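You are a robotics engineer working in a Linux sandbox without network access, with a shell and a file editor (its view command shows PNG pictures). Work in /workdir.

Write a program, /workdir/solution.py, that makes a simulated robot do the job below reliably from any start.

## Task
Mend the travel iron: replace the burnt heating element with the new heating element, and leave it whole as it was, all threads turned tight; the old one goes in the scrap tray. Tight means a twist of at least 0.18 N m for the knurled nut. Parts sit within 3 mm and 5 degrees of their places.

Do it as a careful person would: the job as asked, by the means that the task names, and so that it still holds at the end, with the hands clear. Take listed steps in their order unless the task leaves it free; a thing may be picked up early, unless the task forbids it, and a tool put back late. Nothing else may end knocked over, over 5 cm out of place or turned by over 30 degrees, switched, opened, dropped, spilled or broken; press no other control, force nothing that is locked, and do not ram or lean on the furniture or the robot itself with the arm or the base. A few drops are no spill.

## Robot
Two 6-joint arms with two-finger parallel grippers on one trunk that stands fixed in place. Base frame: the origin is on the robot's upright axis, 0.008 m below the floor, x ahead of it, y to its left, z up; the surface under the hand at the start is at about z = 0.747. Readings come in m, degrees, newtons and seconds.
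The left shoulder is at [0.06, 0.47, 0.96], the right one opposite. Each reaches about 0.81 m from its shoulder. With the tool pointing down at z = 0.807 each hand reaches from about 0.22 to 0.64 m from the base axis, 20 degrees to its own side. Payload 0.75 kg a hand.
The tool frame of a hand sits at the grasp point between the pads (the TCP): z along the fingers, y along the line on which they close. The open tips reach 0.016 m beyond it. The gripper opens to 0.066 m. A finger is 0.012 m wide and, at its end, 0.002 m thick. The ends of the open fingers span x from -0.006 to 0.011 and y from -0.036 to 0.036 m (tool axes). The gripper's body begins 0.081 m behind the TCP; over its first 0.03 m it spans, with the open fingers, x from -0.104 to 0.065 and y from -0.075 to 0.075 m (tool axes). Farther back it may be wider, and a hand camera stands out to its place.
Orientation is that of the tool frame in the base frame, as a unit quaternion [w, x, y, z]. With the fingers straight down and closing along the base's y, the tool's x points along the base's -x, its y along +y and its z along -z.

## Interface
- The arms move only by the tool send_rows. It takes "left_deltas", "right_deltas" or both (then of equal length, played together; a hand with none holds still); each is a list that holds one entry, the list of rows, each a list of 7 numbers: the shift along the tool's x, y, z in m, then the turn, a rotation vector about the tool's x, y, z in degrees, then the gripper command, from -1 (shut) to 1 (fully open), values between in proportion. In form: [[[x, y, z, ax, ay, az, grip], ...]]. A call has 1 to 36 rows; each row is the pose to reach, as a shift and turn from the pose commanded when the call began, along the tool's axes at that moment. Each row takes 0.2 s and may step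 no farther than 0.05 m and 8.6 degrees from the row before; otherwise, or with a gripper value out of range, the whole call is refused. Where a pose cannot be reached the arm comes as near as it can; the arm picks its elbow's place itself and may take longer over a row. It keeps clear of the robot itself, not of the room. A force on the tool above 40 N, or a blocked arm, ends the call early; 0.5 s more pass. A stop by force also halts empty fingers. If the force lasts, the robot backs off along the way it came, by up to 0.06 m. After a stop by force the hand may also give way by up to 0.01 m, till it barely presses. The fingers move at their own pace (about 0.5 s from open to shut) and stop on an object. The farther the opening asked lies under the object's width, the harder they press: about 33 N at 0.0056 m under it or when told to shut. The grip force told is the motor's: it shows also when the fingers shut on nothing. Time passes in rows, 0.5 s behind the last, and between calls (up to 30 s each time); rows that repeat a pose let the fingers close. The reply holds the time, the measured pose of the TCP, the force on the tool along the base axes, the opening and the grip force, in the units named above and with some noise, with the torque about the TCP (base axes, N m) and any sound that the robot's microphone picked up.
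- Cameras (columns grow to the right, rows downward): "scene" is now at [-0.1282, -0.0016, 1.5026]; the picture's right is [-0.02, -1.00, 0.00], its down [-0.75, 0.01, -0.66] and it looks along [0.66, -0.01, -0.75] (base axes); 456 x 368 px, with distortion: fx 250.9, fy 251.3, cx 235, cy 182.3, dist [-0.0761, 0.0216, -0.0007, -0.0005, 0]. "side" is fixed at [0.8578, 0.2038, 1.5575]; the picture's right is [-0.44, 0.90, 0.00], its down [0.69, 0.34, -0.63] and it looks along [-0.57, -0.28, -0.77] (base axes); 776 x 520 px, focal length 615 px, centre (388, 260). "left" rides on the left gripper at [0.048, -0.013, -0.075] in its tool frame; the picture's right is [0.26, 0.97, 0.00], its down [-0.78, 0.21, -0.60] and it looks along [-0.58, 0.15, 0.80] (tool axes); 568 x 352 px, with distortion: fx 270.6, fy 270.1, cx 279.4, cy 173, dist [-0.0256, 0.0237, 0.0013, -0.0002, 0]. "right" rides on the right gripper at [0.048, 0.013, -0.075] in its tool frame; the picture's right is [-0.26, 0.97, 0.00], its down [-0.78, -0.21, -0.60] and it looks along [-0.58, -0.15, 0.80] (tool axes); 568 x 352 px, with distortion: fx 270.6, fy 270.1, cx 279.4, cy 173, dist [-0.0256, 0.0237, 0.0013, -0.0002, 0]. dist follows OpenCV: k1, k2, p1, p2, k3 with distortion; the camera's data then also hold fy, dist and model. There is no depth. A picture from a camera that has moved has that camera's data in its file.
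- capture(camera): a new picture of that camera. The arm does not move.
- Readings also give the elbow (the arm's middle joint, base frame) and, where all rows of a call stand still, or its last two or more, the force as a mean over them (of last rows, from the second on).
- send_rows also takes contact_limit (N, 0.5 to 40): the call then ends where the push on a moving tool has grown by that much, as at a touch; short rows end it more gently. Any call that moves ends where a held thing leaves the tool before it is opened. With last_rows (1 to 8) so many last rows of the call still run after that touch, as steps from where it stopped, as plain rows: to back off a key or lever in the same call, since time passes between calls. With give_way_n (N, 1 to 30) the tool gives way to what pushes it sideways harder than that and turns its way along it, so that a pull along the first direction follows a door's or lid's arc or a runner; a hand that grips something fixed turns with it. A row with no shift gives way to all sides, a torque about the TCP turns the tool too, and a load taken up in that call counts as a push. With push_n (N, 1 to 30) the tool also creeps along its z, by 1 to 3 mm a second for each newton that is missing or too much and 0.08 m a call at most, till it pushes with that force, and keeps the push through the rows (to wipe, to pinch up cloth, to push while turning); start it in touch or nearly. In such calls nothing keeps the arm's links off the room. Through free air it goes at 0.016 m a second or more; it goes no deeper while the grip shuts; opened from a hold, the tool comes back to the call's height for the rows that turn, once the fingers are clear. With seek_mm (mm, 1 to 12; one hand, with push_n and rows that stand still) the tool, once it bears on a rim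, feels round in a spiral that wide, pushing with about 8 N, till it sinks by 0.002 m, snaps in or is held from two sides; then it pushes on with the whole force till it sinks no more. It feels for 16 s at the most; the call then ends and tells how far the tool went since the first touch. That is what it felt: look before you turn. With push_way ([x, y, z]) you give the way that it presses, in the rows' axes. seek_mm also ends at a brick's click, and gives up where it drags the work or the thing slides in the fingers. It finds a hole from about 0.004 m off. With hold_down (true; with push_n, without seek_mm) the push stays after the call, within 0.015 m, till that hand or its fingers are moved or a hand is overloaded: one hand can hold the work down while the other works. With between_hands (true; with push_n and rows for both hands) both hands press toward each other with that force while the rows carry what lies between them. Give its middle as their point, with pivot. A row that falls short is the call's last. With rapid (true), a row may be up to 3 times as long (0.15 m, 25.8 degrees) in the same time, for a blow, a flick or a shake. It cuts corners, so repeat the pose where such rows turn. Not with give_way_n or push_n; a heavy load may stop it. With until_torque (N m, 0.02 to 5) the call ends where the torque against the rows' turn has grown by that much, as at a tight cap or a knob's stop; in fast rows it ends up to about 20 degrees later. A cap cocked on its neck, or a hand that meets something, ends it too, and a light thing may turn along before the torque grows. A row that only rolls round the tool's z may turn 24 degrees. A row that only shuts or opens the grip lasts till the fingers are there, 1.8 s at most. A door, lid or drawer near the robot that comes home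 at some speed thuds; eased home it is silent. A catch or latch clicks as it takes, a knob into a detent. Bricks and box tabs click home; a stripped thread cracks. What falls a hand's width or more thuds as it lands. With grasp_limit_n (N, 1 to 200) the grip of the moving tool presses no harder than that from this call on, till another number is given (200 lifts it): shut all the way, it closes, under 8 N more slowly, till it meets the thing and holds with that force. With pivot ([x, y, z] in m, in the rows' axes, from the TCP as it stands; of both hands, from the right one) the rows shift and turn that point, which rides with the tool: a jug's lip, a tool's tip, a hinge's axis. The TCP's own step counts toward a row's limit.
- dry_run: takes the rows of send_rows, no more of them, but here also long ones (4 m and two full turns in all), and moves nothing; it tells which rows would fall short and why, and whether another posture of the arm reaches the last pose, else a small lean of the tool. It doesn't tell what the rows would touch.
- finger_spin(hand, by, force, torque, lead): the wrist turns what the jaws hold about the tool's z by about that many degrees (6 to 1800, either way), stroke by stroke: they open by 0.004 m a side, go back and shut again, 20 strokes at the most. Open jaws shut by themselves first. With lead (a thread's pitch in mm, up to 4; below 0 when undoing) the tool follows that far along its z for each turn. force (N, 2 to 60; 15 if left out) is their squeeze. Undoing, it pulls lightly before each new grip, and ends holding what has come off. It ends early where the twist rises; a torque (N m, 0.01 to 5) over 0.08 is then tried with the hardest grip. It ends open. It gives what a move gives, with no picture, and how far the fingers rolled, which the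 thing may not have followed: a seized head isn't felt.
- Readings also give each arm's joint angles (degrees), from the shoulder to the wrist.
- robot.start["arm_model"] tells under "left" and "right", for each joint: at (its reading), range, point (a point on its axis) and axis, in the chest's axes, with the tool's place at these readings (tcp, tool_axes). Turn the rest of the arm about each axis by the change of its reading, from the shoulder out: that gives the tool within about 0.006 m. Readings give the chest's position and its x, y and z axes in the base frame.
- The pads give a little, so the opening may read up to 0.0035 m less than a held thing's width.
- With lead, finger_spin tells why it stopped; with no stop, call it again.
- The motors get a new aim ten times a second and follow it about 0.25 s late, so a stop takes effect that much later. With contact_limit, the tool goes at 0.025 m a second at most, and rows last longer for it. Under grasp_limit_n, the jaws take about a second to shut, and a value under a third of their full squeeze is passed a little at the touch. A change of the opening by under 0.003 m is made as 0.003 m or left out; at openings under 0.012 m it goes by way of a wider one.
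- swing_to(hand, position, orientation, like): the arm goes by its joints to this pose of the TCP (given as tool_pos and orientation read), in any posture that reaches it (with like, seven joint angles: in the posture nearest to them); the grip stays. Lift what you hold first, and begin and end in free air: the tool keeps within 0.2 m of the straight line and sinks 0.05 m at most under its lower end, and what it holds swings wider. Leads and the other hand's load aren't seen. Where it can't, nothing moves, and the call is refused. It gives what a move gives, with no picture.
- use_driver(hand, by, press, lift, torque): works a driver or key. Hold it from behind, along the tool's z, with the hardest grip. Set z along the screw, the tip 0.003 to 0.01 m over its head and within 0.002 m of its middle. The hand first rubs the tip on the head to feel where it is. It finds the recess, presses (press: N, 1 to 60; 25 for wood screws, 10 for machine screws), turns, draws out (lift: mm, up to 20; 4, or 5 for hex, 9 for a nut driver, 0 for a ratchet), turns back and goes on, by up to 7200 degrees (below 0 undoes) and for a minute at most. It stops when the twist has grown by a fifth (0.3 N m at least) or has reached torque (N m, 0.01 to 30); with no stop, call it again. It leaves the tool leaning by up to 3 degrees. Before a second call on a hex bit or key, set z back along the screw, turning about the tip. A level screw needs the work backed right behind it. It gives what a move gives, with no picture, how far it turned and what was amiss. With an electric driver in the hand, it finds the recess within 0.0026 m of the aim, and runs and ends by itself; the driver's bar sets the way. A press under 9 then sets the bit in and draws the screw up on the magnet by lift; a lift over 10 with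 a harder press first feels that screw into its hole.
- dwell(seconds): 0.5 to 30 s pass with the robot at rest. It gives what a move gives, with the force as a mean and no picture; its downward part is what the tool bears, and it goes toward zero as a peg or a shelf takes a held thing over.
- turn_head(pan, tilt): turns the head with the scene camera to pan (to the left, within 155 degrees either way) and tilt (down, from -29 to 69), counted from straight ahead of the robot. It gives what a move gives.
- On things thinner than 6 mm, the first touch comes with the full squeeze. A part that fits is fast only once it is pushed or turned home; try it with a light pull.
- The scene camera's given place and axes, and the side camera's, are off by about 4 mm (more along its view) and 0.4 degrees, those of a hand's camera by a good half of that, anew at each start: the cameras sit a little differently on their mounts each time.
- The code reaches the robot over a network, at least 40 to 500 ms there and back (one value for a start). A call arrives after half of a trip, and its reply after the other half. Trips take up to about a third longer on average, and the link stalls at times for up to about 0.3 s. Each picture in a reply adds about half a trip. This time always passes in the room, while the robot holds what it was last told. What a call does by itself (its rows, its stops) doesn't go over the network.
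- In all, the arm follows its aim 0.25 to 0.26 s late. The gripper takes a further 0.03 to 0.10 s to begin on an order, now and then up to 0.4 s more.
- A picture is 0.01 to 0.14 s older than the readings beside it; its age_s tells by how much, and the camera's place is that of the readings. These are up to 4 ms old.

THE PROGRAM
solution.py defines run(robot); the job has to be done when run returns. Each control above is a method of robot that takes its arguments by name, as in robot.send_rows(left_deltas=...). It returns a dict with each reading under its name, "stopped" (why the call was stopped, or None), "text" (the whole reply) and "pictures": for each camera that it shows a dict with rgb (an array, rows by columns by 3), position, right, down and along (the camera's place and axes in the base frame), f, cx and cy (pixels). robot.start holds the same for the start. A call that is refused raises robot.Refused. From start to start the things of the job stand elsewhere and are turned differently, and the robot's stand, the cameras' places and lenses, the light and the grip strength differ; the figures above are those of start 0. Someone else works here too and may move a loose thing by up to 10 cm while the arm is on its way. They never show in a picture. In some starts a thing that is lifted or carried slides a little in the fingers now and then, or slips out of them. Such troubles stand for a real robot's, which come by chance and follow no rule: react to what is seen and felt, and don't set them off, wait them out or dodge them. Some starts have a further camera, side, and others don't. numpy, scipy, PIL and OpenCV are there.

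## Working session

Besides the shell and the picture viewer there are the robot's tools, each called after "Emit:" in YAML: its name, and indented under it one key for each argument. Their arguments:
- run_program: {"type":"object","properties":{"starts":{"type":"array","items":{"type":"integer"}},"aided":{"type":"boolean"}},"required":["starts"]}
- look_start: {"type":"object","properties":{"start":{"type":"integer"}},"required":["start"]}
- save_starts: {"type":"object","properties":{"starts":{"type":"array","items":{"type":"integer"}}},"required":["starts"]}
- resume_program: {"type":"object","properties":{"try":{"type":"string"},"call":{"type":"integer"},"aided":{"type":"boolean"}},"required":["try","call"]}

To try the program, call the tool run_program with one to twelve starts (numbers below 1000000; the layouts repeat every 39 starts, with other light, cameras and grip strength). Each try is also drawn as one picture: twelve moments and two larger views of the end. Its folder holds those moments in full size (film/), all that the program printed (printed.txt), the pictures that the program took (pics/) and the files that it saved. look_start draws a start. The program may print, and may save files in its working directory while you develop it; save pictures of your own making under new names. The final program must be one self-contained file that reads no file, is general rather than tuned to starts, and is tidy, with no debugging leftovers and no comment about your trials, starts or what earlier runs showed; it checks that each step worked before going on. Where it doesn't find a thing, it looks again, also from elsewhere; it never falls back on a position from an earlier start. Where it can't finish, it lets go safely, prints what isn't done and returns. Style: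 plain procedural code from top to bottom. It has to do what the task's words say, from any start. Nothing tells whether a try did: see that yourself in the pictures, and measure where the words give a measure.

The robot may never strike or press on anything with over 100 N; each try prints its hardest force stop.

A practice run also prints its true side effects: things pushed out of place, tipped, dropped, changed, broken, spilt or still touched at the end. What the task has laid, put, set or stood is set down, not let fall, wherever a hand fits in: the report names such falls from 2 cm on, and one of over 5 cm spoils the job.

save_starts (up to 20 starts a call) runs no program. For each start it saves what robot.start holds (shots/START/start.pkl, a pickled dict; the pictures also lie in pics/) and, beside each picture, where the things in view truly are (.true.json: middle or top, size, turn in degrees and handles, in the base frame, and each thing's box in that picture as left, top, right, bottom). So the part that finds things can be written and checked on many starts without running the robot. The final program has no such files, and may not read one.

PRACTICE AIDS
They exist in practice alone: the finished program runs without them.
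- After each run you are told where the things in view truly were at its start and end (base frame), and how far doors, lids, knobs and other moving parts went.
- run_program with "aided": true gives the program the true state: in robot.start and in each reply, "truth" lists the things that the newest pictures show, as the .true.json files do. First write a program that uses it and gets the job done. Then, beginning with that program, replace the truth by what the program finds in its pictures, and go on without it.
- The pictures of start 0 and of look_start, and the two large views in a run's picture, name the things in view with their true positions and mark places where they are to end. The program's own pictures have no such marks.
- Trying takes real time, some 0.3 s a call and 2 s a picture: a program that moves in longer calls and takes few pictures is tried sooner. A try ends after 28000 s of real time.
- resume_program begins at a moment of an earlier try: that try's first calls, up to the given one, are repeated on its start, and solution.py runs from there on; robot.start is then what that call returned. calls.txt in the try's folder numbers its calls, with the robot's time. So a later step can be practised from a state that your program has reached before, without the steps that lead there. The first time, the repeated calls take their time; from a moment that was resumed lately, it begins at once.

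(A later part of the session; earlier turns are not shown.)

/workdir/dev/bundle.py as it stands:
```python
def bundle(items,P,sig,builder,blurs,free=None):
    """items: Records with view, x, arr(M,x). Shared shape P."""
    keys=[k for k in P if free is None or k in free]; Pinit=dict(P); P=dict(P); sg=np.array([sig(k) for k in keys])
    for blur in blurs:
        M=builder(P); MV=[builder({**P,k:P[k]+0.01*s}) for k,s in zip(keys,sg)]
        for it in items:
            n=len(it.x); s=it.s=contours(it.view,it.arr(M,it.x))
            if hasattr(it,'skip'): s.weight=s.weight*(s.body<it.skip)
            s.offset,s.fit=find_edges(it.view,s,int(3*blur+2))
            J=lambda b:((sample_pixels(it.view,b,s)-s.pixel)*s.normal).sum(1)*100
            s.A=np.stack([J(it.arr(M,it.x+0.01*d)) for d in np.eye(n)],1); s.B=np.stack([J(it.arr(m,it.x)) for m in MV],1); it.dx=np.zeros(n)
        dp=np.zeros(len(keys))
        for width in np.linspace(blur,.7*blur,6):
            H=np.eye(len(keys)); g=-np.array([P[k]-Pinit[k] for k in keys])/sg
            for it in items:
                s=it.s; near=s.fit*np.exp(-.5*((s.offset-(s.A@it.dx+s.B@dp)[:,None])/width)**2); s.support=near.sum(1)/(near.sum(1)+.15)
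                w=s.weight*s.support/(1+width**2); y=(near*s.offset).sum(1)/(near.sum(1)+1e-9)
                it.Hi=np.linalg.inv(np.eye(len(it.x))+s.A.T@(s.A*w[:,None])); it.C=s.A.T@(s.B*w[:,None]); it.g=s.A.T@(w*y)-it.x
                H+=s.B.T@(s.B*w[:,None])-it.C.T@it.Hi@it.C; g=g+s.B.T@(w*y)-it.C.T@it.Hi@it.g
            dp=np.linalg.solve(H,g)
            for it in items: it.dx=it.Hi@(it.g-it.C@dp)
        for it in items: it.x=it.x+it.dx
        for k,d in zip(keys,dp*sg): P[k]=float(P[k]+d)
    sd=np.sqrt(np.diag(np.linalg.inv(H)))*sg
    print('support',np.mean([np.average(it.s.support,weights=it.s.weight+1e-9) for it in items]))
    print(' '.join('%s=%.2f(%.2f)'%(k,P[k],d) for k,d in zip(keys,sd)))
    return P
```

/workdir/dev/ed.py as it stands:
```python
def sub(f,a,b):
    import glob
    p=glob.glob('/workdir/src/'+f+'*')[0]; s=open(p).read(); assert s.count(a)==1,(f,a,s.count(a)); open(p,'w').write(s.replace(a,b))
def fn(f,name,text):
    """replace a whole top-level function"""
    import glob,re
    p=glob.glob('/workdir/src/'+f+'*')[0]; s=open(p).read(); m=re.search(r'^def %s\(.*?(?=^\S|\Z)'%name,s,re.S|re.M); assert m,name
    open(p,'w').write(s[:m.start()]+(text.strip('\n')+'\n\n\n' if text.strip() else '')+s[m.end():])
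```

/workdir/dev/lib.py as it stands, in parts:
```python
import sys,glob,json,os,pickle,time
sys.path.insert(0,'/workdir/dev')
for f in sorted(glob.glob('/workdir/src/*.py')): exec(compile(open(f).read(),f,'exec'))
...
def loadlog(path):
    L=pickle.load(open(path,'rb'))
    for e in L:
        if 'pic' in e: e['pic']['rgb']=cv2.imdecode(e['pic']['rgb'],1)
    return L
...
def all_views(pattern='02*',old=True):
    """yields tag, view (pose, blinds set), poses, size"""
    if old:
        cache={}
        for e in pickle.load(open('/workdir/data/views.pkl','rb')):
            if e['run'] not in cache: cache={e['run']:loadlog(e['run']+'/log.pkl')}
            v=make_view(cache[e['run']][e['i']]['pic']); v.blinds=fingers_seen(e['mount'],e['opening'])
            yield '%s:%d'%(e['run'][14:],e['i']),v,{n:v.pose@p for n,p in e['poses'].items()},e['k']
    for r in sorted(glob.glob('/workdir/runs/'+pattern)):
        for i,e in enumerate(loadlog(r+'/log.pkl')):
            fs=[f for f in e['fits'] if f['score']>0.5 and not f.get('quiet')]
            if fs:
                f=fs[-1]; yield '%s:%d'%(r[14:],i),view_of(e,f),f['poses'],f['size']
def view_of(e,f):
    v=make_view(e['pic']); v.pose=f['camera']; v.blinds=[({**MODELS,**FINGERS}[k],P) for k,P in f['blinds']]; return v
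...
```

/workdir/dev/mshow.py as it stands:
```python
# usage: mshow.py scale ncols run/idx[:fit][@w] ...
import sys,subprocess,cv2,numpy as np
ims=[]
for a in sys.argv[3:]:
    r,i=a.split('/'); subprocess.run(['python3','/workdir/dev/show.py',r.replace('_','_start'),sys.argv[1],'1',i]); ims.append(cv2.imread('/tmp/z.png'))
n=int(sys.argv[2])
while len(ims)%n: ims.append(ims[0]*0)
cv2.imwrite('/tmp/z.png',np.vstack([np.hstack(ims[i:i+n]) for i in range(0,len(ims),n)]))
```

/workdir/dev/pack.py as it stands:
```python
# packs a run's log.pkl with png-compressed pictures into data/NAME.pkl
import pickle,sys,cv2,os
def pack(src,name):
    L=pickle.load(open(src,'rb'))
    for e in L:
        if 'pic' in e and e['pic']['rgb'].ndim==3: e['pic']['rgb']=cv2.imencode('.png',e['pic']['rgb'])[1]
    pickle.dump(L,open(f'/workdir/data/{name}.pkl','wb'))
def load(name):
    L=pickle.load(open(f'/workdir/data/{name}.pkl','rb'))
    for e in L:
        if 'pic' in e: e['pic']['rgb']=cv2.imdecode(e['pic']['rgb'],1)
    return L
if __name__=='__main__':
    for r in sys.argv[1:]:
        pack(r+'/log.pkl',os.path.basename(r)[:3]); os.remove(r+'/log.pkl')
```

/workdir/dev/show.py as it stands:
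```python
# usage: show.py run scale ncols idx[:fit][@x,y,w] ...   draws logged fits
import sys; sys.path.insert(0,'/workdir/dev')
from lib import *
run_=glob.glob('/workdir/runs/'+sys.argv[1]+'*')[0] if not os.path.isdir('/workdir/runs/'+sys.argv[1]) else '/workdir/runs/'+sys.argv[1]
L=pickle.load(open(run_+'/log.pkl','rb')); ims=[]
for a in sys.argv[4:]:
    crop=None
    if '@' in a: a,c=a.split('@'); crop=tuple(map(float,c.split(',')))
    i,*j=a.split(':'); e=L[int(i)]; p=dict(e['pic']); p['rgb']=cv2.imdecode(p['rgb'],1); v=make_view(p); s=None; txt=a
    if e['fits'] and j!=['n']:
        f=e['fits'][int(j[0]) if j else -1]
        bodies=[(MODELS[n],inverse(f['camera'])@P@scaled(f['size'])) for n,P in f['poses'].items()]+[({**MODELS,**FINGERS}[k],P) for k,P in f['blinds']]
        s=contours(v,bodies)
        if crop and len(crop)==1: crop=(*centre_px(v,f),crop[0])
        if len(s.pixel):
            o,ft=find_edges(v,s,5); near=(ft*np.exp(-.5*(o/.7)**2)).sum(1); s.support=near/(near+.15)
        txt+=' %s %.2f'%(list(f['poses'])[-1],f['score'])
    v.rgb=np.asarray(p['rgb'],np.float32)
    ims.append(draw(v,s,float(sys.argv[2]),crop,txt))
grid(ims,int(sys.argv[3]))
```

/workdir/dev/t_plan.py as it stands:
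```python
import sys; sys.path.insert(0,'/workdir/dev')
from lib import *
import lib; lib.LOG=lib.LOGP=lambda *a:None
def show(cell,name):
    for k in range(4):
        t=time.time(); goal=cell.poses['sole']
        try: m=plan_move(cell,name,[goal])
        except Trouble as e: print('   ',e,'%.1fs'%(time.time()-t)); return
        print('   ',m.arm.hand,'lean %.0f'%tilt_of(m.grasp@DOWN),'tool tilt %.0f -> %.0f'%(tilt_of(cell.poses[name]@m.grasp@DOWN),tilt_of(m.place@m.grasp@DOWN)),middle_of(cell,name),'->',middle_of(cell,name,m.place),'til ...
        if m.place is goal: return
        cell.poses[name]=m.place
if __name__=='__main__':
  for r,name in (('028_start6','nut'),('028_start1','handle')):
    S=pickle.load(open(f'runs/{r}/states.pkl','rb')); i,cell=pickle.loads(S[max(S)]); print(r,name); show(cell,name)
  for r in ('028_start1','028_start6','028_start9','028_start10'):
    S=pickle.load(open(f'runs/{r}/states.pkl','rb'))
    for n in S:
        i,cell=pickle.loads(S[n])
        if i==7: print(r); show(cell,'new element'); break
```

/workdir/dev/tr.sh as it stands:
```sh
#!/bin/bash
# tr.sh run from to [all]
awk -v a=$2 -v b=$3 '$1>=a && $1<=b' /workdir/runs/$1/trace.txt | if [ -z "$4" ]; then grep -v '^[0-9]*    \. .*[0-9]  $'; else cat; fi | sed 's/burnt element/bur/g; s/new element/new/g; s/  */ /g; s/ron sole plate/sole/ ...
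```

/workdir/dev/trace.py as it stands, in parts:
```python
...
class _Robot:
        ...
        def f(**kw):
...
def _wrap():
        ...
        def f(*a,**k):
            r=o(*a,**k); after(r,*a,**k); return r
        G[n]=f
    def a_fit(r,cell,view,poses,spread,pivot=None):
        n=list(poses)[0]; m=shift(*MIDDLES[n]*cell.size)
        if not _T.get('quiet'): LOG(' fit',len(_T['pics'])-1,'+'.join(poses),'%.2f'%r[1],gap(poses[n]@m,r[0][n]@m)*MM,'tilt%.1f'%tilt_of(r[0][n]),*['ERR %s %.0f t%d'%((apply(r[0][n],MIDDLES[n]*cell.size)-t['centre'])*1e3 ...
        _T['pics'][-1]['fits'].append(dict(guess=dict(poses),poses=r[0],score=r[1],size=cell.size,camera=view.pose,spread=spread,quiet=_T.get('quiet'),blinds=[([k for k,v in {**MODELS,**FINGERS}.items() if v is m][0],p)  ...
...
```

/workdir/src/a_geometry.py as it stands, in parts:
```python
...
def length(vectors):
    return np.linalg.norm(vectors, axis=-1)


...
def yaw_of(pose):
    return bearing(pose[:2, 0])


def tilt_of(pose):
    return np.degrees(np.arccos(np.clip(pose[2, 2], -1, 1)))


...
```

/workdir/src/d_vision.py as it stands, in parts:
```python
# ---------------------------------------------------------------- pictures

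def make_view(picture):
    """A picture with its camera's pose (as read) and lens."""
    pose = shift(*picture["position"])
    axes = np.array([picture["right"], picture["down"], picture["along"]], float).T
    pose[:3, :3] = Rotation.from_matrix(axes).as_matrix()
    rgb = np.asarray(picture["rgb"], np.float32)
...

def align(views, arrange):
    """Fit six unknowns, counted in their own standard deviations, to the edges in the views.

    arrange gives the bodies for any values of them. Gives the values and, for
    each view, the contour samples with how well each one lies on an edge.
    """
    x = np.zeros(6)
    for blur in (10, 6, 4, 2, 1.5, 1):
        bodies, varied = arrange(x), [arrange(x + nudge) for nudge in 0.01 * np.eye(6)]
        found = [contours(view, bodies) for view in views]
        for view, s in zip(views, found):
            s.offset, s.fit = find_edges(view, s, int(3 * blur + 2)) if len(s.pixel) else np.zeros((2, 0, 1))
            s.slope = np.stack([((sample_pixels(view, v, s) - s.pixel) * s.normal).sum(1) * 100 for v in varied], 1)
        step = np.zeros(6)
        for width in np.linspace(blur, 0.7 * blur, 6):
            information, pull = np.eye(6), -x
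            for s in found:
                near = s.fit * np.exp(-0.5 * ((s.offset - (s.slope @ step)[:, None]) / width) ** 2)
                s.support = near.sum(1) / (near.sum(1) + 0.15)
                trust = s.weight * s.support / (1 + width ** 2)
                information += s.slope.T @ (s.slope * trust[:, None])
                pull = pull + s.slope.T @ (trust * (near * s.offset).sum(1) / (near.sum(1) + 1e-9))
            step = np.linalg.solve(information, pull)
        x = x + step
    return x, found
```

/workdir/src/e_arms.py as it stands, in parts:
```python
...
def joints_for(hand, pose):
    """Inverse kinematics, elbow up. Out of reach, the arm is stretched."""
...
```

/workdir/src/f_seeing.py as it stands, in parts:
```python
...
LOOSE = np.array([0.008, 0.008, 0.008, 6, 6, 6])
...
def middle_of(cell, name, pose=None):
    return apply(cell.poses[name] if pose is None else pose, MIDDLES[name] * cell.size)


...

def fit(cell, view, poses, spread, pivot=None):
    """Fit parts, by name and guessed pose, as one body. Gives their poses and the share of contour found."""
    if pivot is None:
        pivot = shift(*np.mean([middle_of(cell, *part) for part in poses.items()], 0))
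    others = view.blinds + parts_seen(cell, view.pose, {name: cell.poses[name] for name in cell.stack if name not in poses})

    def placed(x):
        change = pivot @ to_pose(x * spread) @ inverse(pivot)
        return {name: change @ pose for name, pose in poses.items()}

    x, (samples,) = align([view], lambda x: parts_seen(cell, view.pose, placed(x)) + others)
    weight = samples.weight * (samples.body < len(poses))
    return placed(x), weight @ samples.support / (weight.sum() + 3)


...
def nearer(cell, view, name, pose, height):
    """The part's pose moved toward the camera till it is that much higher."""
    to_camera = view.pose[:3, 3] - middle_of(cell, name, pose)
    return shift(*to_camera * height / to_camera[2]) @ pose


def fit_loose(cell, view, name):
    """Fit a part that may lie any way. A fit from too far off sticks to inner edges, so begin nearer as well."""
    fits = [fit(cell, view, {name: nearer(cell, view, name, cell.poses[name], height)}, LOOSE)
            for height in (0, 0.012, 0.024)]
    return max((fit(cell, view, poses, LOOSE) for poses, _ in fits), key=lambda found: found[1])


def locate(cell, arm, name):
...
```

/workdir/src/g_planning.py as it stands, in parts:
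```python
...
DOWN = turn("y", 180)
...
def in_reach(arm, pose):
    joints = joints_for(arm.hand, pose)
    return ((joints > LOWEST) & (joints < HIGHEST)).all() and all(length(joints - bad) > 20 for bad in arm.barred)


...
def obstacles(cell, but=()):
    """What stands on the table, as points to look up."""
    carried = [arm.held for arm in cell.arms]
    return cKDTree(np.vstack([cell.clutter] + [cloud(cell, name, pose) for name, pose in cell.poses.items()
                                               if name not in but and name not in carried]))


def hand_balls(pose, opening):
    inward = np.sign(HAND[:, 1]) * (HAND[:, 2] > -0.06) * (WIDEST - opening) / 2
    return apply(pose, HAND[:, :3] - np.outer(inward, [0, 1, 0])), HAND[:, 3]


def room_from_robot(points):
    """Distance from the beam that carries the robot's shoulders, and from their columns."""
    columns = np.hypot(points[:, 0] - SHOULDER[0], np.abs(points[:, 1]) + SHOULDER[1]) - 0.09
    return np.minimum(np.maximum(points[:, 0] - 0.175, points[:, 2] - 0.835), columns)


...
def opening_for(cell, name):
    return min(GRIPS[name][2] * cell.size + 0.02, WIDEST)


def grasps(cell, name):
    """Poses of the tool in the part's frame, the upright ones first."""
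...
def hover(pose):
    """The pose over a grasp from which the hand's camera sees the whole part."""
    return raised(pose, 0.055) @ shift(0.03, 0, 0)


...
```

```bash
cd /workdir && cp -r src old/src6 && python3 - <<'E'
import sys; sys.path.insert(0,'dev')
from ed import *
sub('d','def align(views, arrange):','def align(views, arrange, blurs=COARSE):')
sub('d','for blur in (10, 6, 4, 2, 1.5, 1):','for blur in blurs:')
sub('d','# ---------------------------------------------------------------- pictures\n\n','''# ---------------------------------------------------------------- pictures

# From how many pixels away an edge draws a contour, round by round of a fit.
COARSE, FINE = (10, 6, 4, 2, 1.5, 1), (3, 2, 1.5, 1)


''')
sub('f','def fit(cell, view, poses, spread, pivot=None):','def fit(cell, view, poses, spread, pivot=None, blurs=COARSE):')
sub('f','placed(x)) + others)','placed(x)) + others, blurs)')
fn('f','fit_loose','''
def fit_loose(cell, view, name):
    """Fit a part that may lie any way. A coarse fit can stick to inner edges, so begin from several distances."""
    guesses = [{name: nearer(cell, view, name, cell.poses[name], height)} for height in (0, 0.012, 0.024)]
    rough = guesses[:1] + [fit(cell, view, poses, LOOSE)[0] for poses in guesses]
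    return max((fit(cell, view, poses, LOOSE, blurs=FINE) for poses in rough), key=lambda found: found[1])
''')
E
sed -i 's/def a_fit(r,cell,view,poses,spread,pivot=None):/def a_fit(r,cell,view,poses,spread,pivot=None,blurs=None):/' dev/trace.py
cat > dev/t_loose2.py <<'E'
import sys; sys.path.insert(0,'/workdir/dev')
from lib import *
D=[]
for r in sorted(sum((glob.glob('/workdir/runs/'+p+'*') for p in sys.argv[1:]),[])):
    for i,e in enumerate(loadlog(r+'/log.pkl')):
        fs=[f for f in e['fits'] if len(f['poses'])==1 and not f['quiet'] and (f['spread']==LOOSE).all()]
        if len(fs)<6: continue
        name=list(fs[0]['poses'])[0]
        if 'element' not in name: continue
        cell=Record(size=fs[0]['size'],stack=[],poses=fs[0]['guess'])
        b=max(fs[:6],key=lambda f:f['score'])
        p,s=fit_loose(cell,view_of(e,fs[0]),name)
        d=(middle_of(cell,name,p[name])-middle_of(cell,name,b['poses'][name]))*1e3
        D.append(s-b['score'])
        if abs(s-b['score'])>0.025 or length(d)>2.5: print('%s:%d'%(r[14:].replace('start',''),i),name[:3],'%.2f -> %.2f'%(b['score'],s),d.round(),'tilt %.0f -> %.0f'%(tilt_of(b['poses'][name]),tilt_of(p[name])))
print(len(D),np.mean(D))
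E
python3 dev/t_loose2.py 033 034 035
```

```text
034_19:54 new 0.62 -> 0.59 [  5.  -0. -11.] tilt 2 -> 5
034_21:42 bur 0.57 -> 0.57 [-4. -7.  4.] tilt 10 -> 9
034_23:41 bur 0.59 -> 0.60 [-1. -2. -2.] tilt 5 -> 5
034_25:47 bur 0.58 -> 0.60 [3. 7. 4.] tilt 8 -> 6
034_28:42 bur 0.52 -> 0.55 [-4.  9.  6.] tilt 6 -> 2
034_28:59 new 0.71 -> 0.67 [-0.  0.  0.] tilt 0 -> 0
035_32:45 bur 0.60 -> 0.60 [-0. -2. -1.] tilt 6 -> 4
035_35:40 bur 0.57 -> 0.59 [-4.  7.  4.] tilt 13 -> 10
138 -0.00013574409371940548
```

```bash
cd /workdir && grep "fit 5[45] " runs/034_start19/trace.txt | cut -c1-130; python3 dev/mshow.py 1.3 2 034_19/54:0 034_19/54:2 035_38/36:4 035_38/35:0
```

```text
369  fit 54 new element 0.56 [ 2.7  0.7 -9.1 -2.3 -7.6  0.2] tilt4.0 ERR [-3.7 -0.7 -9.9] -0 t0
369  fit 54 new element 0.57 [  8.2   4.9 -20.6  -2.4  -7.3   0.1] tilt4.0 ERR [-3.9 -0.7 -9.5] -0 t0
369  fit 54 new element 0.62 [ 10.8   9.2 -24.3   1.3  -4.8   0.5] tilt1.8 ERR [-7.1 -0.7 -1.1] 0 t0
369  fit 54 new element 0.59 [ 1.3 -0.  -2.7 -0.6 -2.1 -0.2] tilt5.5 ERR [ -2.4  -0.7 -12.6] -1 t0
369  fit 54 new element 0.59 [ 1.6  0.  -3.3 -0.5 -2.4 -0.2] tilt5.5 ERR [ -2.4  -0.7 -12.7] -1 t0
369  fit 54 new element 0.56 [ 3.5 -0.  -9.1 -3.5 -3.3 -0.5] tilt4.2 ERR [ -3.6  -0.7 -10.2] -0 t0
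372  fit 55 new element 0.64 [-5.1 -0.1 13.6  4.1  3.5  0.6] tilt0.4 ERR [-7.5 -0.8  0.8] 0 t0
372  fit 55 new element 0.63 [-4.4  6.1  1.6  4.1  3.4  0.6] tilt0.4 ERR [-7.5 -0.8  0.8] 0 t0
372  fit 55 new element 0.39 [ -1.8   6.  -10.6   7.    3.7  -0.2] tilt2.5 ERR [-5.6 -7.1  0.6] -1 t0
372  fit 55 new element 0.63 [ 0.   0.  -0.  -0.   0.1 -0. ] tilt0.5 ERR [-7.5 -0.8  0.8] 0 t0
372  fit 55 new element 0.63 [-0.   0.   0.   0.   0.1  0. ] tilt0.5 ERR [-7.5 -0.8  0.9] 0 t0
372  fit 55 new element 0.63 [-1.9  6.3  0.2 -2.8 -0.1  0.8] tilt0.5 ERR [-7.5 -0.8  0.8] 0 t0
372  fit 55 new element 0.63 [-0.1 -0.  -0.2 -0.1  0.   0.1] tilt0.1 ERR [-7.6 -0.8  1. ] 0 t0
```

View /tmp/z.png

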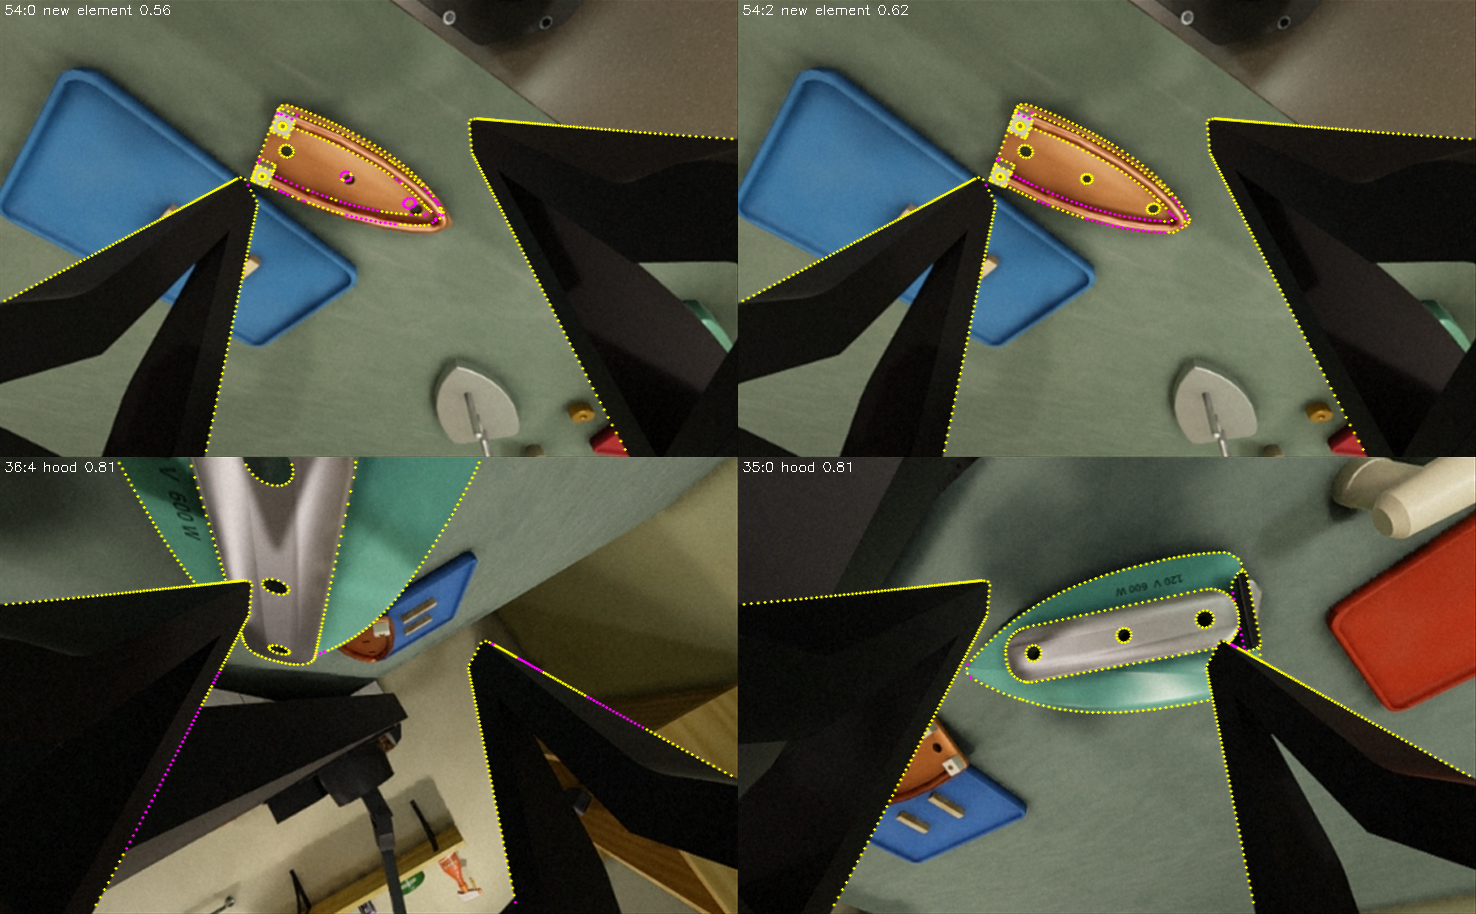

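```bash
cd /workdir && python3 - <<'E'
import sys; sys.path.insert(0,'dev')
from ed import *
fn('f','fit_loose','''
def fit_loose(cell, view, name):
    """Fit a part that may lie any way. A coarse fit can stick to inner edges, so begin from several distances."""
    guesses = [{name: nearer(cell, view, name, cell.poses[name], height)} for height in (0, 0.012, 0.024)]
    fits = [fit(cell, view, poses, LOOSE) for poses in guesses]
    fits += [fit(cell, view, poses, LOOSE, blurs=FINE) for poses in guesses[:1] + [poses for poses, _ in fits]]
    return max(fits, key=lambda found: found[1])
''')
E
a=$(grep "STEP 5" runs/035_start38/trace.txt | head -1 | cut -d' ' -f1); dev/tr.sh 035_start38 $a $((a+27)) all | grep -v candidate | cut -c1-150; grep "STEP\|TROUB" runs/035_start38/trace.txt | tail -n +6 | head -12
```

```text
241 fit 31 nut 0.64 [ 0.4 -1.4 -0.8 -5.3 0.3 0.5] tilt5.4 ERR [-6.5 2.1 3.5] -168 t0
241 fit 31 nut 0.65 [ 2.2 -4.8 -12.4 -6. 0.1 -0.4] tilt6.1 ERR [-6.6 2.2 3.9] -169 t0
241 fit 31 nut 0.64 [ 4. -8.2 -24. -6.2 0.1 -0.5] tilt6.3 ERR [-6.7 2.3 4.3] -169 t0
241 fit 31 nut 0.64 [ 0. 0. 0.1 -0.4 -0.5 -0. ] tilt5.8 ERR [-6.5 2.1 3.6] -169 t0
241 fit 31 nut 0.66 [ 0.1 -0.1 -0.3 0.2 -0.7 0. ] tilt5.9 ERR [-6.5 2.1 3.7] -169 t0
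241 fit 31 nut 0.66 [ 0.2 -0.1 -0.4 0.4 -1.4 -0. ] tilt6.0 ERR [-6.5 2.2 3.9] -169 t0
241 fit 31 nut 0.60 [ 1. -2.1 0.1 -0. 0. 0.7] tilt0.0 ERR [-5.9 1.4 1.1] -168 t0
241 recover 
241 STEP 5 take_off hood
241 take_hold left hood 
242 . l t558 [340.3 67.9 842.7] q5 -77.1 F [0.6, 1.2, 3.0] Mz 0.05 op65.5 0.1 
243 . swing l t559 [340.4 67.8 841.3] q5 -77.1 F [0.5, 0.5, 2.9] Mz 0.03 op65.5 0.0 
244 fit 32 sole+bur+hood 0.75 [-0.5 1.5 -0.5 0. 0. 0.5] tilt0.3 ERR [-2.1 1.9 2.6] 0 t0
245 . l t561 [320.8 46.4 815.2] q5 -73.5 F [-4.2, 8.3, 2.0] Mz -0.07 op53.5 0.1 
246 . l t562 [319.8 45.9 803.2] q5 -73.5 F [-1.2, 2.4, 3.8] Mz -0.03 op53.5 0.1 
246 home_in miss [ 0.3 -0.9 1.3 -0.2 -0.1 -0.1] trim [0. 0. 0. 0. 0. 0.] q [ 58.6 38.4 82.8 -0.3 56.6 -73.4]
247 . l t563 [320.1 45.6 800. ] q5 -73.5 F [-0.6, 0.4, 3.4] Mz -0.07 op53.5 0.0 
248 . l t565 [320.1 45.4 797.1] q5 -73.5 F [0.6, 0.7, 3.2] Mz -0.03 op53.5 0.0 
249 . l t566 [320.2 44.9 795. ] q5 -73.5 F [0.5, 0.0, 2.7] Mz -0.05 op53.5 0.1 
250 . l t567 [320.3 44.8 791.4] q5 -73.5 F [0.4, -1.0, 3.7] Mz -0.04 op53.5 0.0 
251 . l t568 [320.4 44.9 788.3] q5 -73.5 F [-0.1, 0.7, 6.4] Mz -0.02 op53.8 0.8 
252 . l t569 [320.2 44.4 788.3] q5 -73.6 F [1.7, -1.1, 8.6] Mz 0.01 op33.3 32.9 
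252 lift left hood
253 . l t572 [319.8 46.5 827.9] q5 -73.8 F [2.6, -4.5, -8.8] Mz 0.0 op33.3 33.1 
254 fit 33 hood 0.72 [-0.7 -1. 0. -0.3 0.3 0.2] tilt0.4 ERR [-3.1 0.8 2.3] 1 t0
254 fit 33 hood 0.72 [-0.7 -0.9 0.1 -0.3 0.5 0.1] tilt0.6 ERR [-3. 0.9 2.4] 1 t0
254 park left
254 set_down left 
255 . l t574 [320.4 48.5 872. ] q5 -73.7 F [-1.9, 3.6, -0.9] Mz 0.02 op0.0 23.7 STOP stopped in row 5 (left hand): the held thing left the tool; the c
255 TROUBLE stopped in row 5 (left hand): the held thing left the tool; the commanded pose is now the measured one
255 recover 
256 . l t576 [320.3 48.6 872. ] q5 -73.7 F [-2.1, 3.1, -0.4] Mz -0.03 op19.9 0.1 
257 . l t578 [320.4 49.4 928.5] q5 -73.4 F [0.7, -1.6, -5.2] Mz -0.02 op19.9 0.1 
258 . l t579 [321.4 49. 929.9] q5 -73.6 F [1.4, -0.9, -4.6] Mz 0.04 op66.1 0.0 
258 search hood
259 . swing l t580 [321.5 48.9 932.2] q5 -73.6 F [0.4, -0.9, -4.6] Mz -0.03 op66.1 0.1 
260 . l t584 [236.6 130.1 969.5] q5 1.5 F [4.6, -7.5, 1.8] Mz -0.05 op66.1 0.0 
261 . swing l t585 [236.3 130.6 969.3] q5 1.5 F [3.9, -8.4, 1.2] Mz -0.01 op66.1 0.1 
263 . l t592 [248.3 95.6 895.5] q5 -0.8 F [-3.3, 5.7, 1.1] Mz 0.02 op66.1 0.2 
264 . swing l t593 [247.6 95.2 895.6] q5 -0.8 F [-0.4, 1.9, 0.8] Mz 0.01 op66.1 0.1 
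265 fit 35 hood 0.81 [ 0.2 -0.3 0.7 -0.2 0. 0. ] tilt40.4 ERR [-3.6 1.4 1.9] 1 t40
265 fit 35 hood 0.81 [ 5.1 -5.4 -11.2 -0.2 0. 0. ] tilt40.4 ERR [-3.6 1.4 1.9] 1 t40
265 fit 35 hood 0.81 [ 9.9 -10.6 -23.2 -0.2 0. 0. ] tilt40.4 ERR [-3.6 1.4 1.9] 1 t40
265 fit 35 hood 0.81 [ 0. 0. 0. -0. 0. -0.] tilt40.4 ERR [-3.6 1.4 1.9] 1 t40
265 fit 35 hood 0.81 [ 0. -0. -0. 0. 0. 0.] tilt40.4 ERR [-3.6 1.4 1.9] 1 t40
265 fit 35 hood 0.81 [ 0. -0. -0.1 -0. 0. -0. ] tilt40.4 ERR [-3.6 1.4 1.9] 1 t40
265 STEP 5 take_off hood
265 take_hold left hood 
266 . l t603 [269.1 94. 881.9] q5 51.5 F [0.9, -0.1, 2.5] Mz -0.17 op66.1 0.1 
267 . l t610 [300.6 89.7 861.8] q5 149.0 F [5.0, -4.4, -4.1] Mz -0.2 op66.1 0.0 
268 . l t614 [301. 90.8 828.1] q5 157.8 F [-1.3, 0.9, 4.2] Mz 0.06 op66.1 0.0 
241 STEP 5 take_off hood
255 TROUBLE stopped in row 5 (left hand): the held thing left the tool; the commanded pose is now the measured one
265 STEP 5 take_off hood
275 TROUBLE the fingers met something on their way to the hood
286 STEP 5 take_off hood
347 STEP 6 scrap burnt element
381 STEP 7 put_on new element
381 TROUBLE there is no way to carry the new element
381 STEP 7 put_on new element
381 TROUBLE there is no way to carry the new element
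381 STEP 7 put_on new element
381 TROUBLE there is no way to carry the new element
```

```bash
cd /workdir && cat src/i_finding.py; cat > /tmp/p.py <<'E'
import sys; sys.path.insert(0,'/workdir/dev')
from t_plan import *
S=pickle.load(open('runs/035_start38/states.pkl','rb')); i,cell=pickle.loads(S[max(S)])
name='new element'
for n,p in cell.poses.items(): print(n,middle_of(cell,n),round(yaw_of(p)),round(tilt_of(p)))
print(cell.table,cell.size)
things=obstacles(cell,but=[name])
for arm in cell.arms:
  for g in grasps(cell,name):
    pose=cell.poses[name]@g; b,r=hand_balls(pose,opening_for(cell,name))
    d=things.query(b)[0]-r; e=room_from_robot(b)-r
    print(arm.hand,round(tilt_of(g@DOWN)),in_reach(arm,pose),in_reach(arm,hover(pose)),d.argmin(),round(d.min()*1e3),e.argmin(),round(e.min()*1e3),joints_for(arm.hand,pose).round())
E
python3 /tmp/p.py
```

```text
# ---------------------------------------------------------------- finding

def table_grid(step):
    return np.mgrid[0.15:0.8:step, -0.75:0.75:step].transpose(1, 2, 0)


def look_up(view, image, points, outside):
    """An image's values where these points show."""
    seen = apply(inverse(view.pose), points)
    pixels = to_pixels(view, seen)
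    shown = in_picture(view, pixels, 0) & (seen[..., 2] > 0.03)
    values = image[tuple(np.moveaxis(np.rint(pixels * shown[..., None]).astype(int), -1, 0)[::-1])]
    values[~shown] = outside
    return values


def on_table(cell, spots, height=0):
    return np.insert(spots, 2, cell.table + height, -1)


def materials(cell, view):
    """For each pixel, the chance of each material."""
    tints = tint(view.rgb)
    samples, table = look_up(view, tints, on_table(cell, table_grid(0.01)), 9).reshape(-1, 3), TABLE_TINT
    for width in (0.12, 0.08, 0.05, 0.04, 0.03, 0.03):
        weights = np.exp(-0.5 * length((samples - table) / [0.6, width, width]) ** 2)
        table = (weights @ samples + table) / (weights.sum() + 1)
    misses = ((tints[:, :, None] - table - TINTS) / TINT_SPREADS) ** 2
    chances = (1 + misses.sum(-1) / 6) ** -4.5 / TINT_SPREADS.prod(-1)
    return chances / chances.sum(-1, keepdims=True)


def plan_view(cell, names, pose):
    """Points on and around the parts as seen from high above, with the material at each."""
    corners = apply(pose @ scaled(cell.size), np.vstack([MODELS[name].points for name in names]))
    low, high = corners.min(0) - 0.012, corners.max(0) + 0.012
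    rays = np.mgrid[low[0]:high[0]:17j, low[1]:high[1]:11j].reshape(2, -1).T * [1, -1] / 9
    camera = shift(0, 0, cell.table + 9) @ turn("x", 180)
    depth, stuff = cast_rays(rays, parts_seen(cell, camera, dict.fromkeys(names, pose)))
    return apply(camera, np.c_[rays * depth[:, None], depth]), stuff


def likely_poses(cell, view, names, count):
    """Poses on the table at which the picture's colours suit the parts, the best first."""
    chances = materials(cell, view)
    chances[..., 0] = chances[..., :3].sum(-1)
    scored = []
    for face in FACES[names[0]]:
        pose = lying(cell, names[0], np.zeros(2), face)
        points, stuff = plan_view(cell, names, pose)
        weights = np.where(stuff > 0, 0.65 / np.sum(stuff > 0), 0.35 / np.sum(stuff == 0))
        own = cv2.dilate(chances[..., np.unique(stuff)[1:]].sum(-1), None)
        spots = table_grid(0.006).reshape(-1, 2)
        spots = spots[look_up(view, own, on_table(cell, spots, points[stuff > 0, 2].mean() - cell.table), 0) > 0.5]
        spots = np.insert(spots[::len(spots) // 3000 + 1], 2, 0, 1)
        index = np.arange(own.size).reshape(own.shape)
        for yaw in range(0, 360, 12):
            pixels = look_up(view, index, spots[:, None] + apply(turn("z", yaw), points), -1)
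            scores = np.log(0.05 + (pixels >= 0) * chances.reshape(own.size, -1)[pixels, stuff]) @ weights
            scored += [(scores[i], spots[i], turn("z", yaw) @ pose) for i in np.argsort(-scores)[:150]]
    chosen = []
    for score, spot, pose in sorted(scored, key=lambda entry: -entry[0]):
        if score > -2 and len(chosen) < count and all(
                length(spot - near) > 0.05 or length(gap(pose, other)[3:]) > 60 for near, other in chosen):
            chosen.append((spot, pose))
    return [shift(*spot) @ pose for spot, pose in chosen]


def recognise(cell, view, names):
    """The pose at which both the contours and the colours of the parts show in the view, or None."""
    chances, found, guesses = materials(cell, view), [], [cell.poses[name] for name in names[:1] if name in cell.poses]
    for guess, height in product(likely_poses(cell, view, names, 5), (0,) if "sole" in names else (0.005, 0.04)):
        guesses.append(nearer(cell, view, names[0], guess, height))
    for guess in guesses:
        poses = dict.fromkeys(names, guess)
        for spread in (1.5 * LOOSE, LOOSE):
            poses, share = fit(cell, view, poses, spread)
        points, stuff = plan_view(cell, names, poses[names[0]])
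        seen = apply(inverse(view.pose), points[stuff > 0])
        _, shown = cast_rays(seen[:, :2] / seen[:, 2:], parts_seen(cell, view.pose, poses))
        colour = look_up(view, chances, points[stuff > 0], 0)[np.arange(len(shown)), shown].mean()
        LOG('   candidate %.2f %.2f' % (share, colour), middle_of(cell, names[0], poses[names[0]]) * 1e3)
        if share > 0.44 and colour > 0.27:
            found.append((share + colour / 2, poses[names[0]]))
    return max(found, key=lambda entry: entry[0], default=(0, None))[1]


def map_table(cell, view):
    """Note where the table is bare, and where something other than a tray or a known part stands on it."""
    spots = table_grid(0.015)
    chances = look_up(view, cv2.blur(materials(cell, view), (3, 3)), on_table(cell, spots), 0)
    _, patches = cv2.connectedComponents(np.uint8(chances[..., 0] > 0.5), connectivity=4)
    if not patches.any():
        raise Trouble("the table doesn't show")
    bare = patches == np.bincount(patches[patches > 0]).argmax()
    top = cv2.fillConvexPoly(np.zeros(bare.shape, np.uint8), cv2.convexHull(cv2.findNonZero(np.uint8(bare))), 1)
    seen = apply(inverse(view.pose), on_table(cell, spots)).reshape(-1, 3)
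    known = cast_rays(seen[:, :2] / seen[:, 2:], parts_seen(cell, view.pose, cell.poses))[1].reshape(bare.shape) > 0
    flat = chances[..., [STUFF.red, STUFF.cloth, STUFF.blue, STUFF.black]].sum(-1) > 0.5
    clutter = cv2.morphologyEx(top & ~bare & ~cv2.dilate(np.uint8(known | flat), None), cv2.MORPH_OPEN, None) > 0
    cell.bare, cell.taken, cell.clutter = spots[bare], cKDTree(spots[~bare]), on_table(cell, spots[clutter], 0.09)


def red_patches(cell, view):
    """The red patches on the table, the most tray-like first: pose, and how far the shape is from a tray's."""
    bare, patches = materials(cell, view)[..., 0], []
    red = cv2.morphologyEx(np.uint8(tint(view.rgb)[..., 1] > 0.55), cv2.MORPH_OPEN, None)
    for border in cv2.findContours(red, cv2.RETR_EXTERNAL, cv2.CHAIN_APPROX_NONE)[0]:
        rim = cv2.convexHull(np.float32(on_level(view, border, cell.table + 0.01)[:, :2] * 1000))
        middle, sides, angle = cv2.minAreaRect(rim)
        pose = shift(*np.array(middle) / 1000, cell.table + 0.005) @ turn("z", angle + 90 * (sides[0] < sides[1]))
        around = on_table(cell, (middle + 1.3 * (rim[:, 0] - middle)) / 1000)
        if min(sides) > 20 and look_up(view, bare, around, 0).mean() > 0.25:
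            misfit = abs(max(sides) / 200 - 1), abs(min(sides) / 120 - 1), 1 - cv2.contourArea(rim) / np.prod(sides)
            patches.append((pose, max(misfit)))
    return sorted(patches, key=lambda patch: patch[1])


def head_view(cell):
    for arm in cell.arms:
        go_home(cell, arm)
    cell.robot.turn_head(pan=0, tilt=52)
    return make_view(cell.robot.capture(camera="scene")["pictures"]["scene"])


def look_for(cell, words, last, glimpses, find):
    """Look with the hands till find gives a pose: at its last place, where the head glimpses it, then all over."""
    def spots():
        yield from last
        yield from glimpses(head_view(cell))
        yield from ((x, y) for y in (0.1, 0.3, 0.5, -0.1, -0.3, -0.5) for x in (0.3, 0.5))

    for spot, spin in zip(spots(), cycle((0, 90, -90))):
        point = on_table(cell, np.clip(spot[:2], (0.22, -0.7), (0.65, 0.7)), 0.02)
        arm = nearest_arm(cell, point)
        go_to(cell, arm, vantage(cell, arm, point, 0.33, spin))
        pose = find(hand_view(arm))
        if pose is not None:
            return pose
    raise Trouble(f"the {words} is nowhere to be seen")


def find_tray(cell):
    cell.tray = look_for(cell, "scrap tray", [] if cell.tray is None else [cell.tray[:3, 3]],
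                         lambda view: [pose[:3, 3] for pose, _ in red_patches(cell, view)[:2] * 2],
                         lambda view: next((pose for pose, misfit in red_patches(cell, view) if misfit < 0.17), None))


def search(cell, name):
    """Find a loose part, or the sole with all that is on it, wherever it has got to."""
    names, last = cell.stack if name == "sole" else [name], cell.poses.get(name)
    pose = look_for(cell, name, [] if last is None else [middle_of(cell, name)],
                    lambda view: [middle_of(cell, name, pose) for pose in likely_poses(cell, view, names, 5)],
                    lambda view: recognise(cell, view, names))
    if name == "sole":
        pose = lying(cell, name, middle_of(cell, name, pose), turn("z", yaw_of(pose)))
    if name == "handle" and pose[:3, 0] @ last[:3, 0] < 0:
        pose = pose @ shift(2 * MIDDLES[name][0] * cell.size, 0, 0) @ turn("z", 180)
    cell.poses.update(dict.fromkeys(names, pose))
    if name != "sole":
        look_at(cell, nearest_arm(cell, middle_of(cell, name)), name, 0)
    cell.lost.discard(name)


sole [0.324 0.048 0.769] -125 0
burnt element [0.462 0.279 0.748] -90 9
hood [ 0.45  -0.168  0.761] -41 10
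nut [0.272 0.311 0.745] 1 0
handle [0.345 0.271 0.772] 80 0
new element [ 0.258 -0.182  0.756] -100 24
0.7381367957438687 1.0573451634377622
left 1 False False 0 76 8 -26 [ 80.  73.  26. -23.  73. -16.]
left 1 False False 3 76 7 -26 [ 80.  73.  26. -23.  75. 164.]
left 11 False False 0 78 8 -29 [ 81.  73.  26. -26.  84. -14.]
left 13 False False 1 78 7 -28 [ 81.  73.  26. -26.  86. 166.]
left 13 False True 2 73 8 -28 [ 78.  73.  26. -18.  60. -19.]
left 11 False False 3 71 7 -29 [ 78.  73.  26. -19.  62. 162.]
left 23 False False 0 79 8 -37 [ 81.  74.  26. -28.  96. -13.]
left 25 False False 1 79 7 -36 [ 81.  74.  26. -29.  98. 167.]
left 25 True True 2 67 8 -25 [ 76.  63.  51. -16.  35. -20.]
left 23 True True 9 48 7 -24 [ 76.  63.  51. -17.  37. 161.]
left 35 False False 0 80 8 -42 [ 82.  75.  26. -31. 106. -12.]
left 37 False False 1 80 7 -43 [ 82.  75.  26. -31. 108. 168.]
left 37 True True 6 46 8 -16 [ 73.  58.  65.  -2.  14. -33.]
left 35 True True 9 18 7 -15 [ 73.  58.  65.  -6.  16. 151.]
right 1 True True 0 76 8 -26 [  69.   25.  126.  -45.   34. -151.]
right 1 True True 3 76 7 -26 [ 69.  25. 126. -47.  32.  30.]
right 11 True True 0 78 8 -29 [  67.   22.  136.  -75.   21. -125.]
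right 13 True True 1 78 7 -28 [ 67.  22. 136. -80.  19.  60.]
right 13 True False 2 73 8 -28 [  70.   30.  116.  -34.   49. -161.]
right 11 True True 3 71 7 -29 [ 70.  30. 116. -35.  47.  20.]
right 23 True True 0 79 8 -37 [  63.   22.  144. -136.   20.  -67.]
right 25 False True 1 79 7 -36 [  63.   22.  144. -141.   21.  118.]
right 25 True False 2 67 8 -25 [  70.   37.  105.  -28.   64. -166.]
right 23 True True 9 48 7 -24 [ 70.  37. 105. -29.  62.  14.]
right 35 False False 0 80 8 -42 [  58.   25.  150. -172.   37.  -38.]
right 37 False False 1 80 7 -43 [  58.   25.  150. -174.   38.  143.]
right 37 False False 6 46 8 -16 [  70.   45.   94.  -25.   79. -169.]
right 35 True True 9 18 7 -15 [ 70.  45.  94. -26.  77.  11.]
```

```bash
cd /workdir && grep "new elem" runs/035_start38/trace.txt | grep fit | cut -c1-140 | head -8; ls shots/38/pics; python3 - <<'E'
import cv2,json,glob
a=cv2.imread('/workdir/shots/38/pics/000_scene.png'); a=cv2.resize(a,None,fx=2,fy=2,interpolation=cv2.INTER_CUBIC)
cv2.imwrite('/tmp/y.png',a)
for t in json.load(open('/workdir/shots/38/pics/000_scene.true.json')):
    print(t if isinstance(t,str) else (t['name'],t['centre'],t.get('tilt')))
E
python3 dev/mshow.py 1.6 1 035_38/15:0
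```

```text
90  fit 15 new element 0.62 [-5.4 -2.5  9.8 -3.4  0.4 -1.3] tilt23.5 ERR [-1.5  3.  -0.4] 1 t24
90  fit 15 new element 0.62 [-3.   3.9 -1.8 -3.6  0.3 -1.3] tilt23.6 ERR [-1.6  2.9 -0.1] 1 t24
90  fit 15 new element 0.62 [ -0.7  10.3 -13.4  -3.8   0.3  -1.3] tilt23.6 ERR [-1.7  2.7  0.4] 1 t24
90  fit 15 new element 0.62 [-0.1 -0.1  0.4 -0.2 -0.1 -0. ] tilt23.6 ERR [-1.6  2.9 -0. ] 1 t24
90  fit 15 new element 0.63 [-0. -0.  0. -0. -0. -0.] tilt23.6 ERR [-1.6  2.9 -0. ] 1 t24
90  fit 15 new element 0.62 [ 0.1  0.1 -0.3  0.2  0.   0. ] tilt23.5 ERR [-1.6  2.8  0.1] 1 t24
000_left.json
000_left.png
000_left.true.json
000_right.json
000_right.png
000_right.true.json
000_scene.json
000_scene.png
000_scene.true.json
000_side.json
000_side.png
000_side.true.json
time_s
things
```

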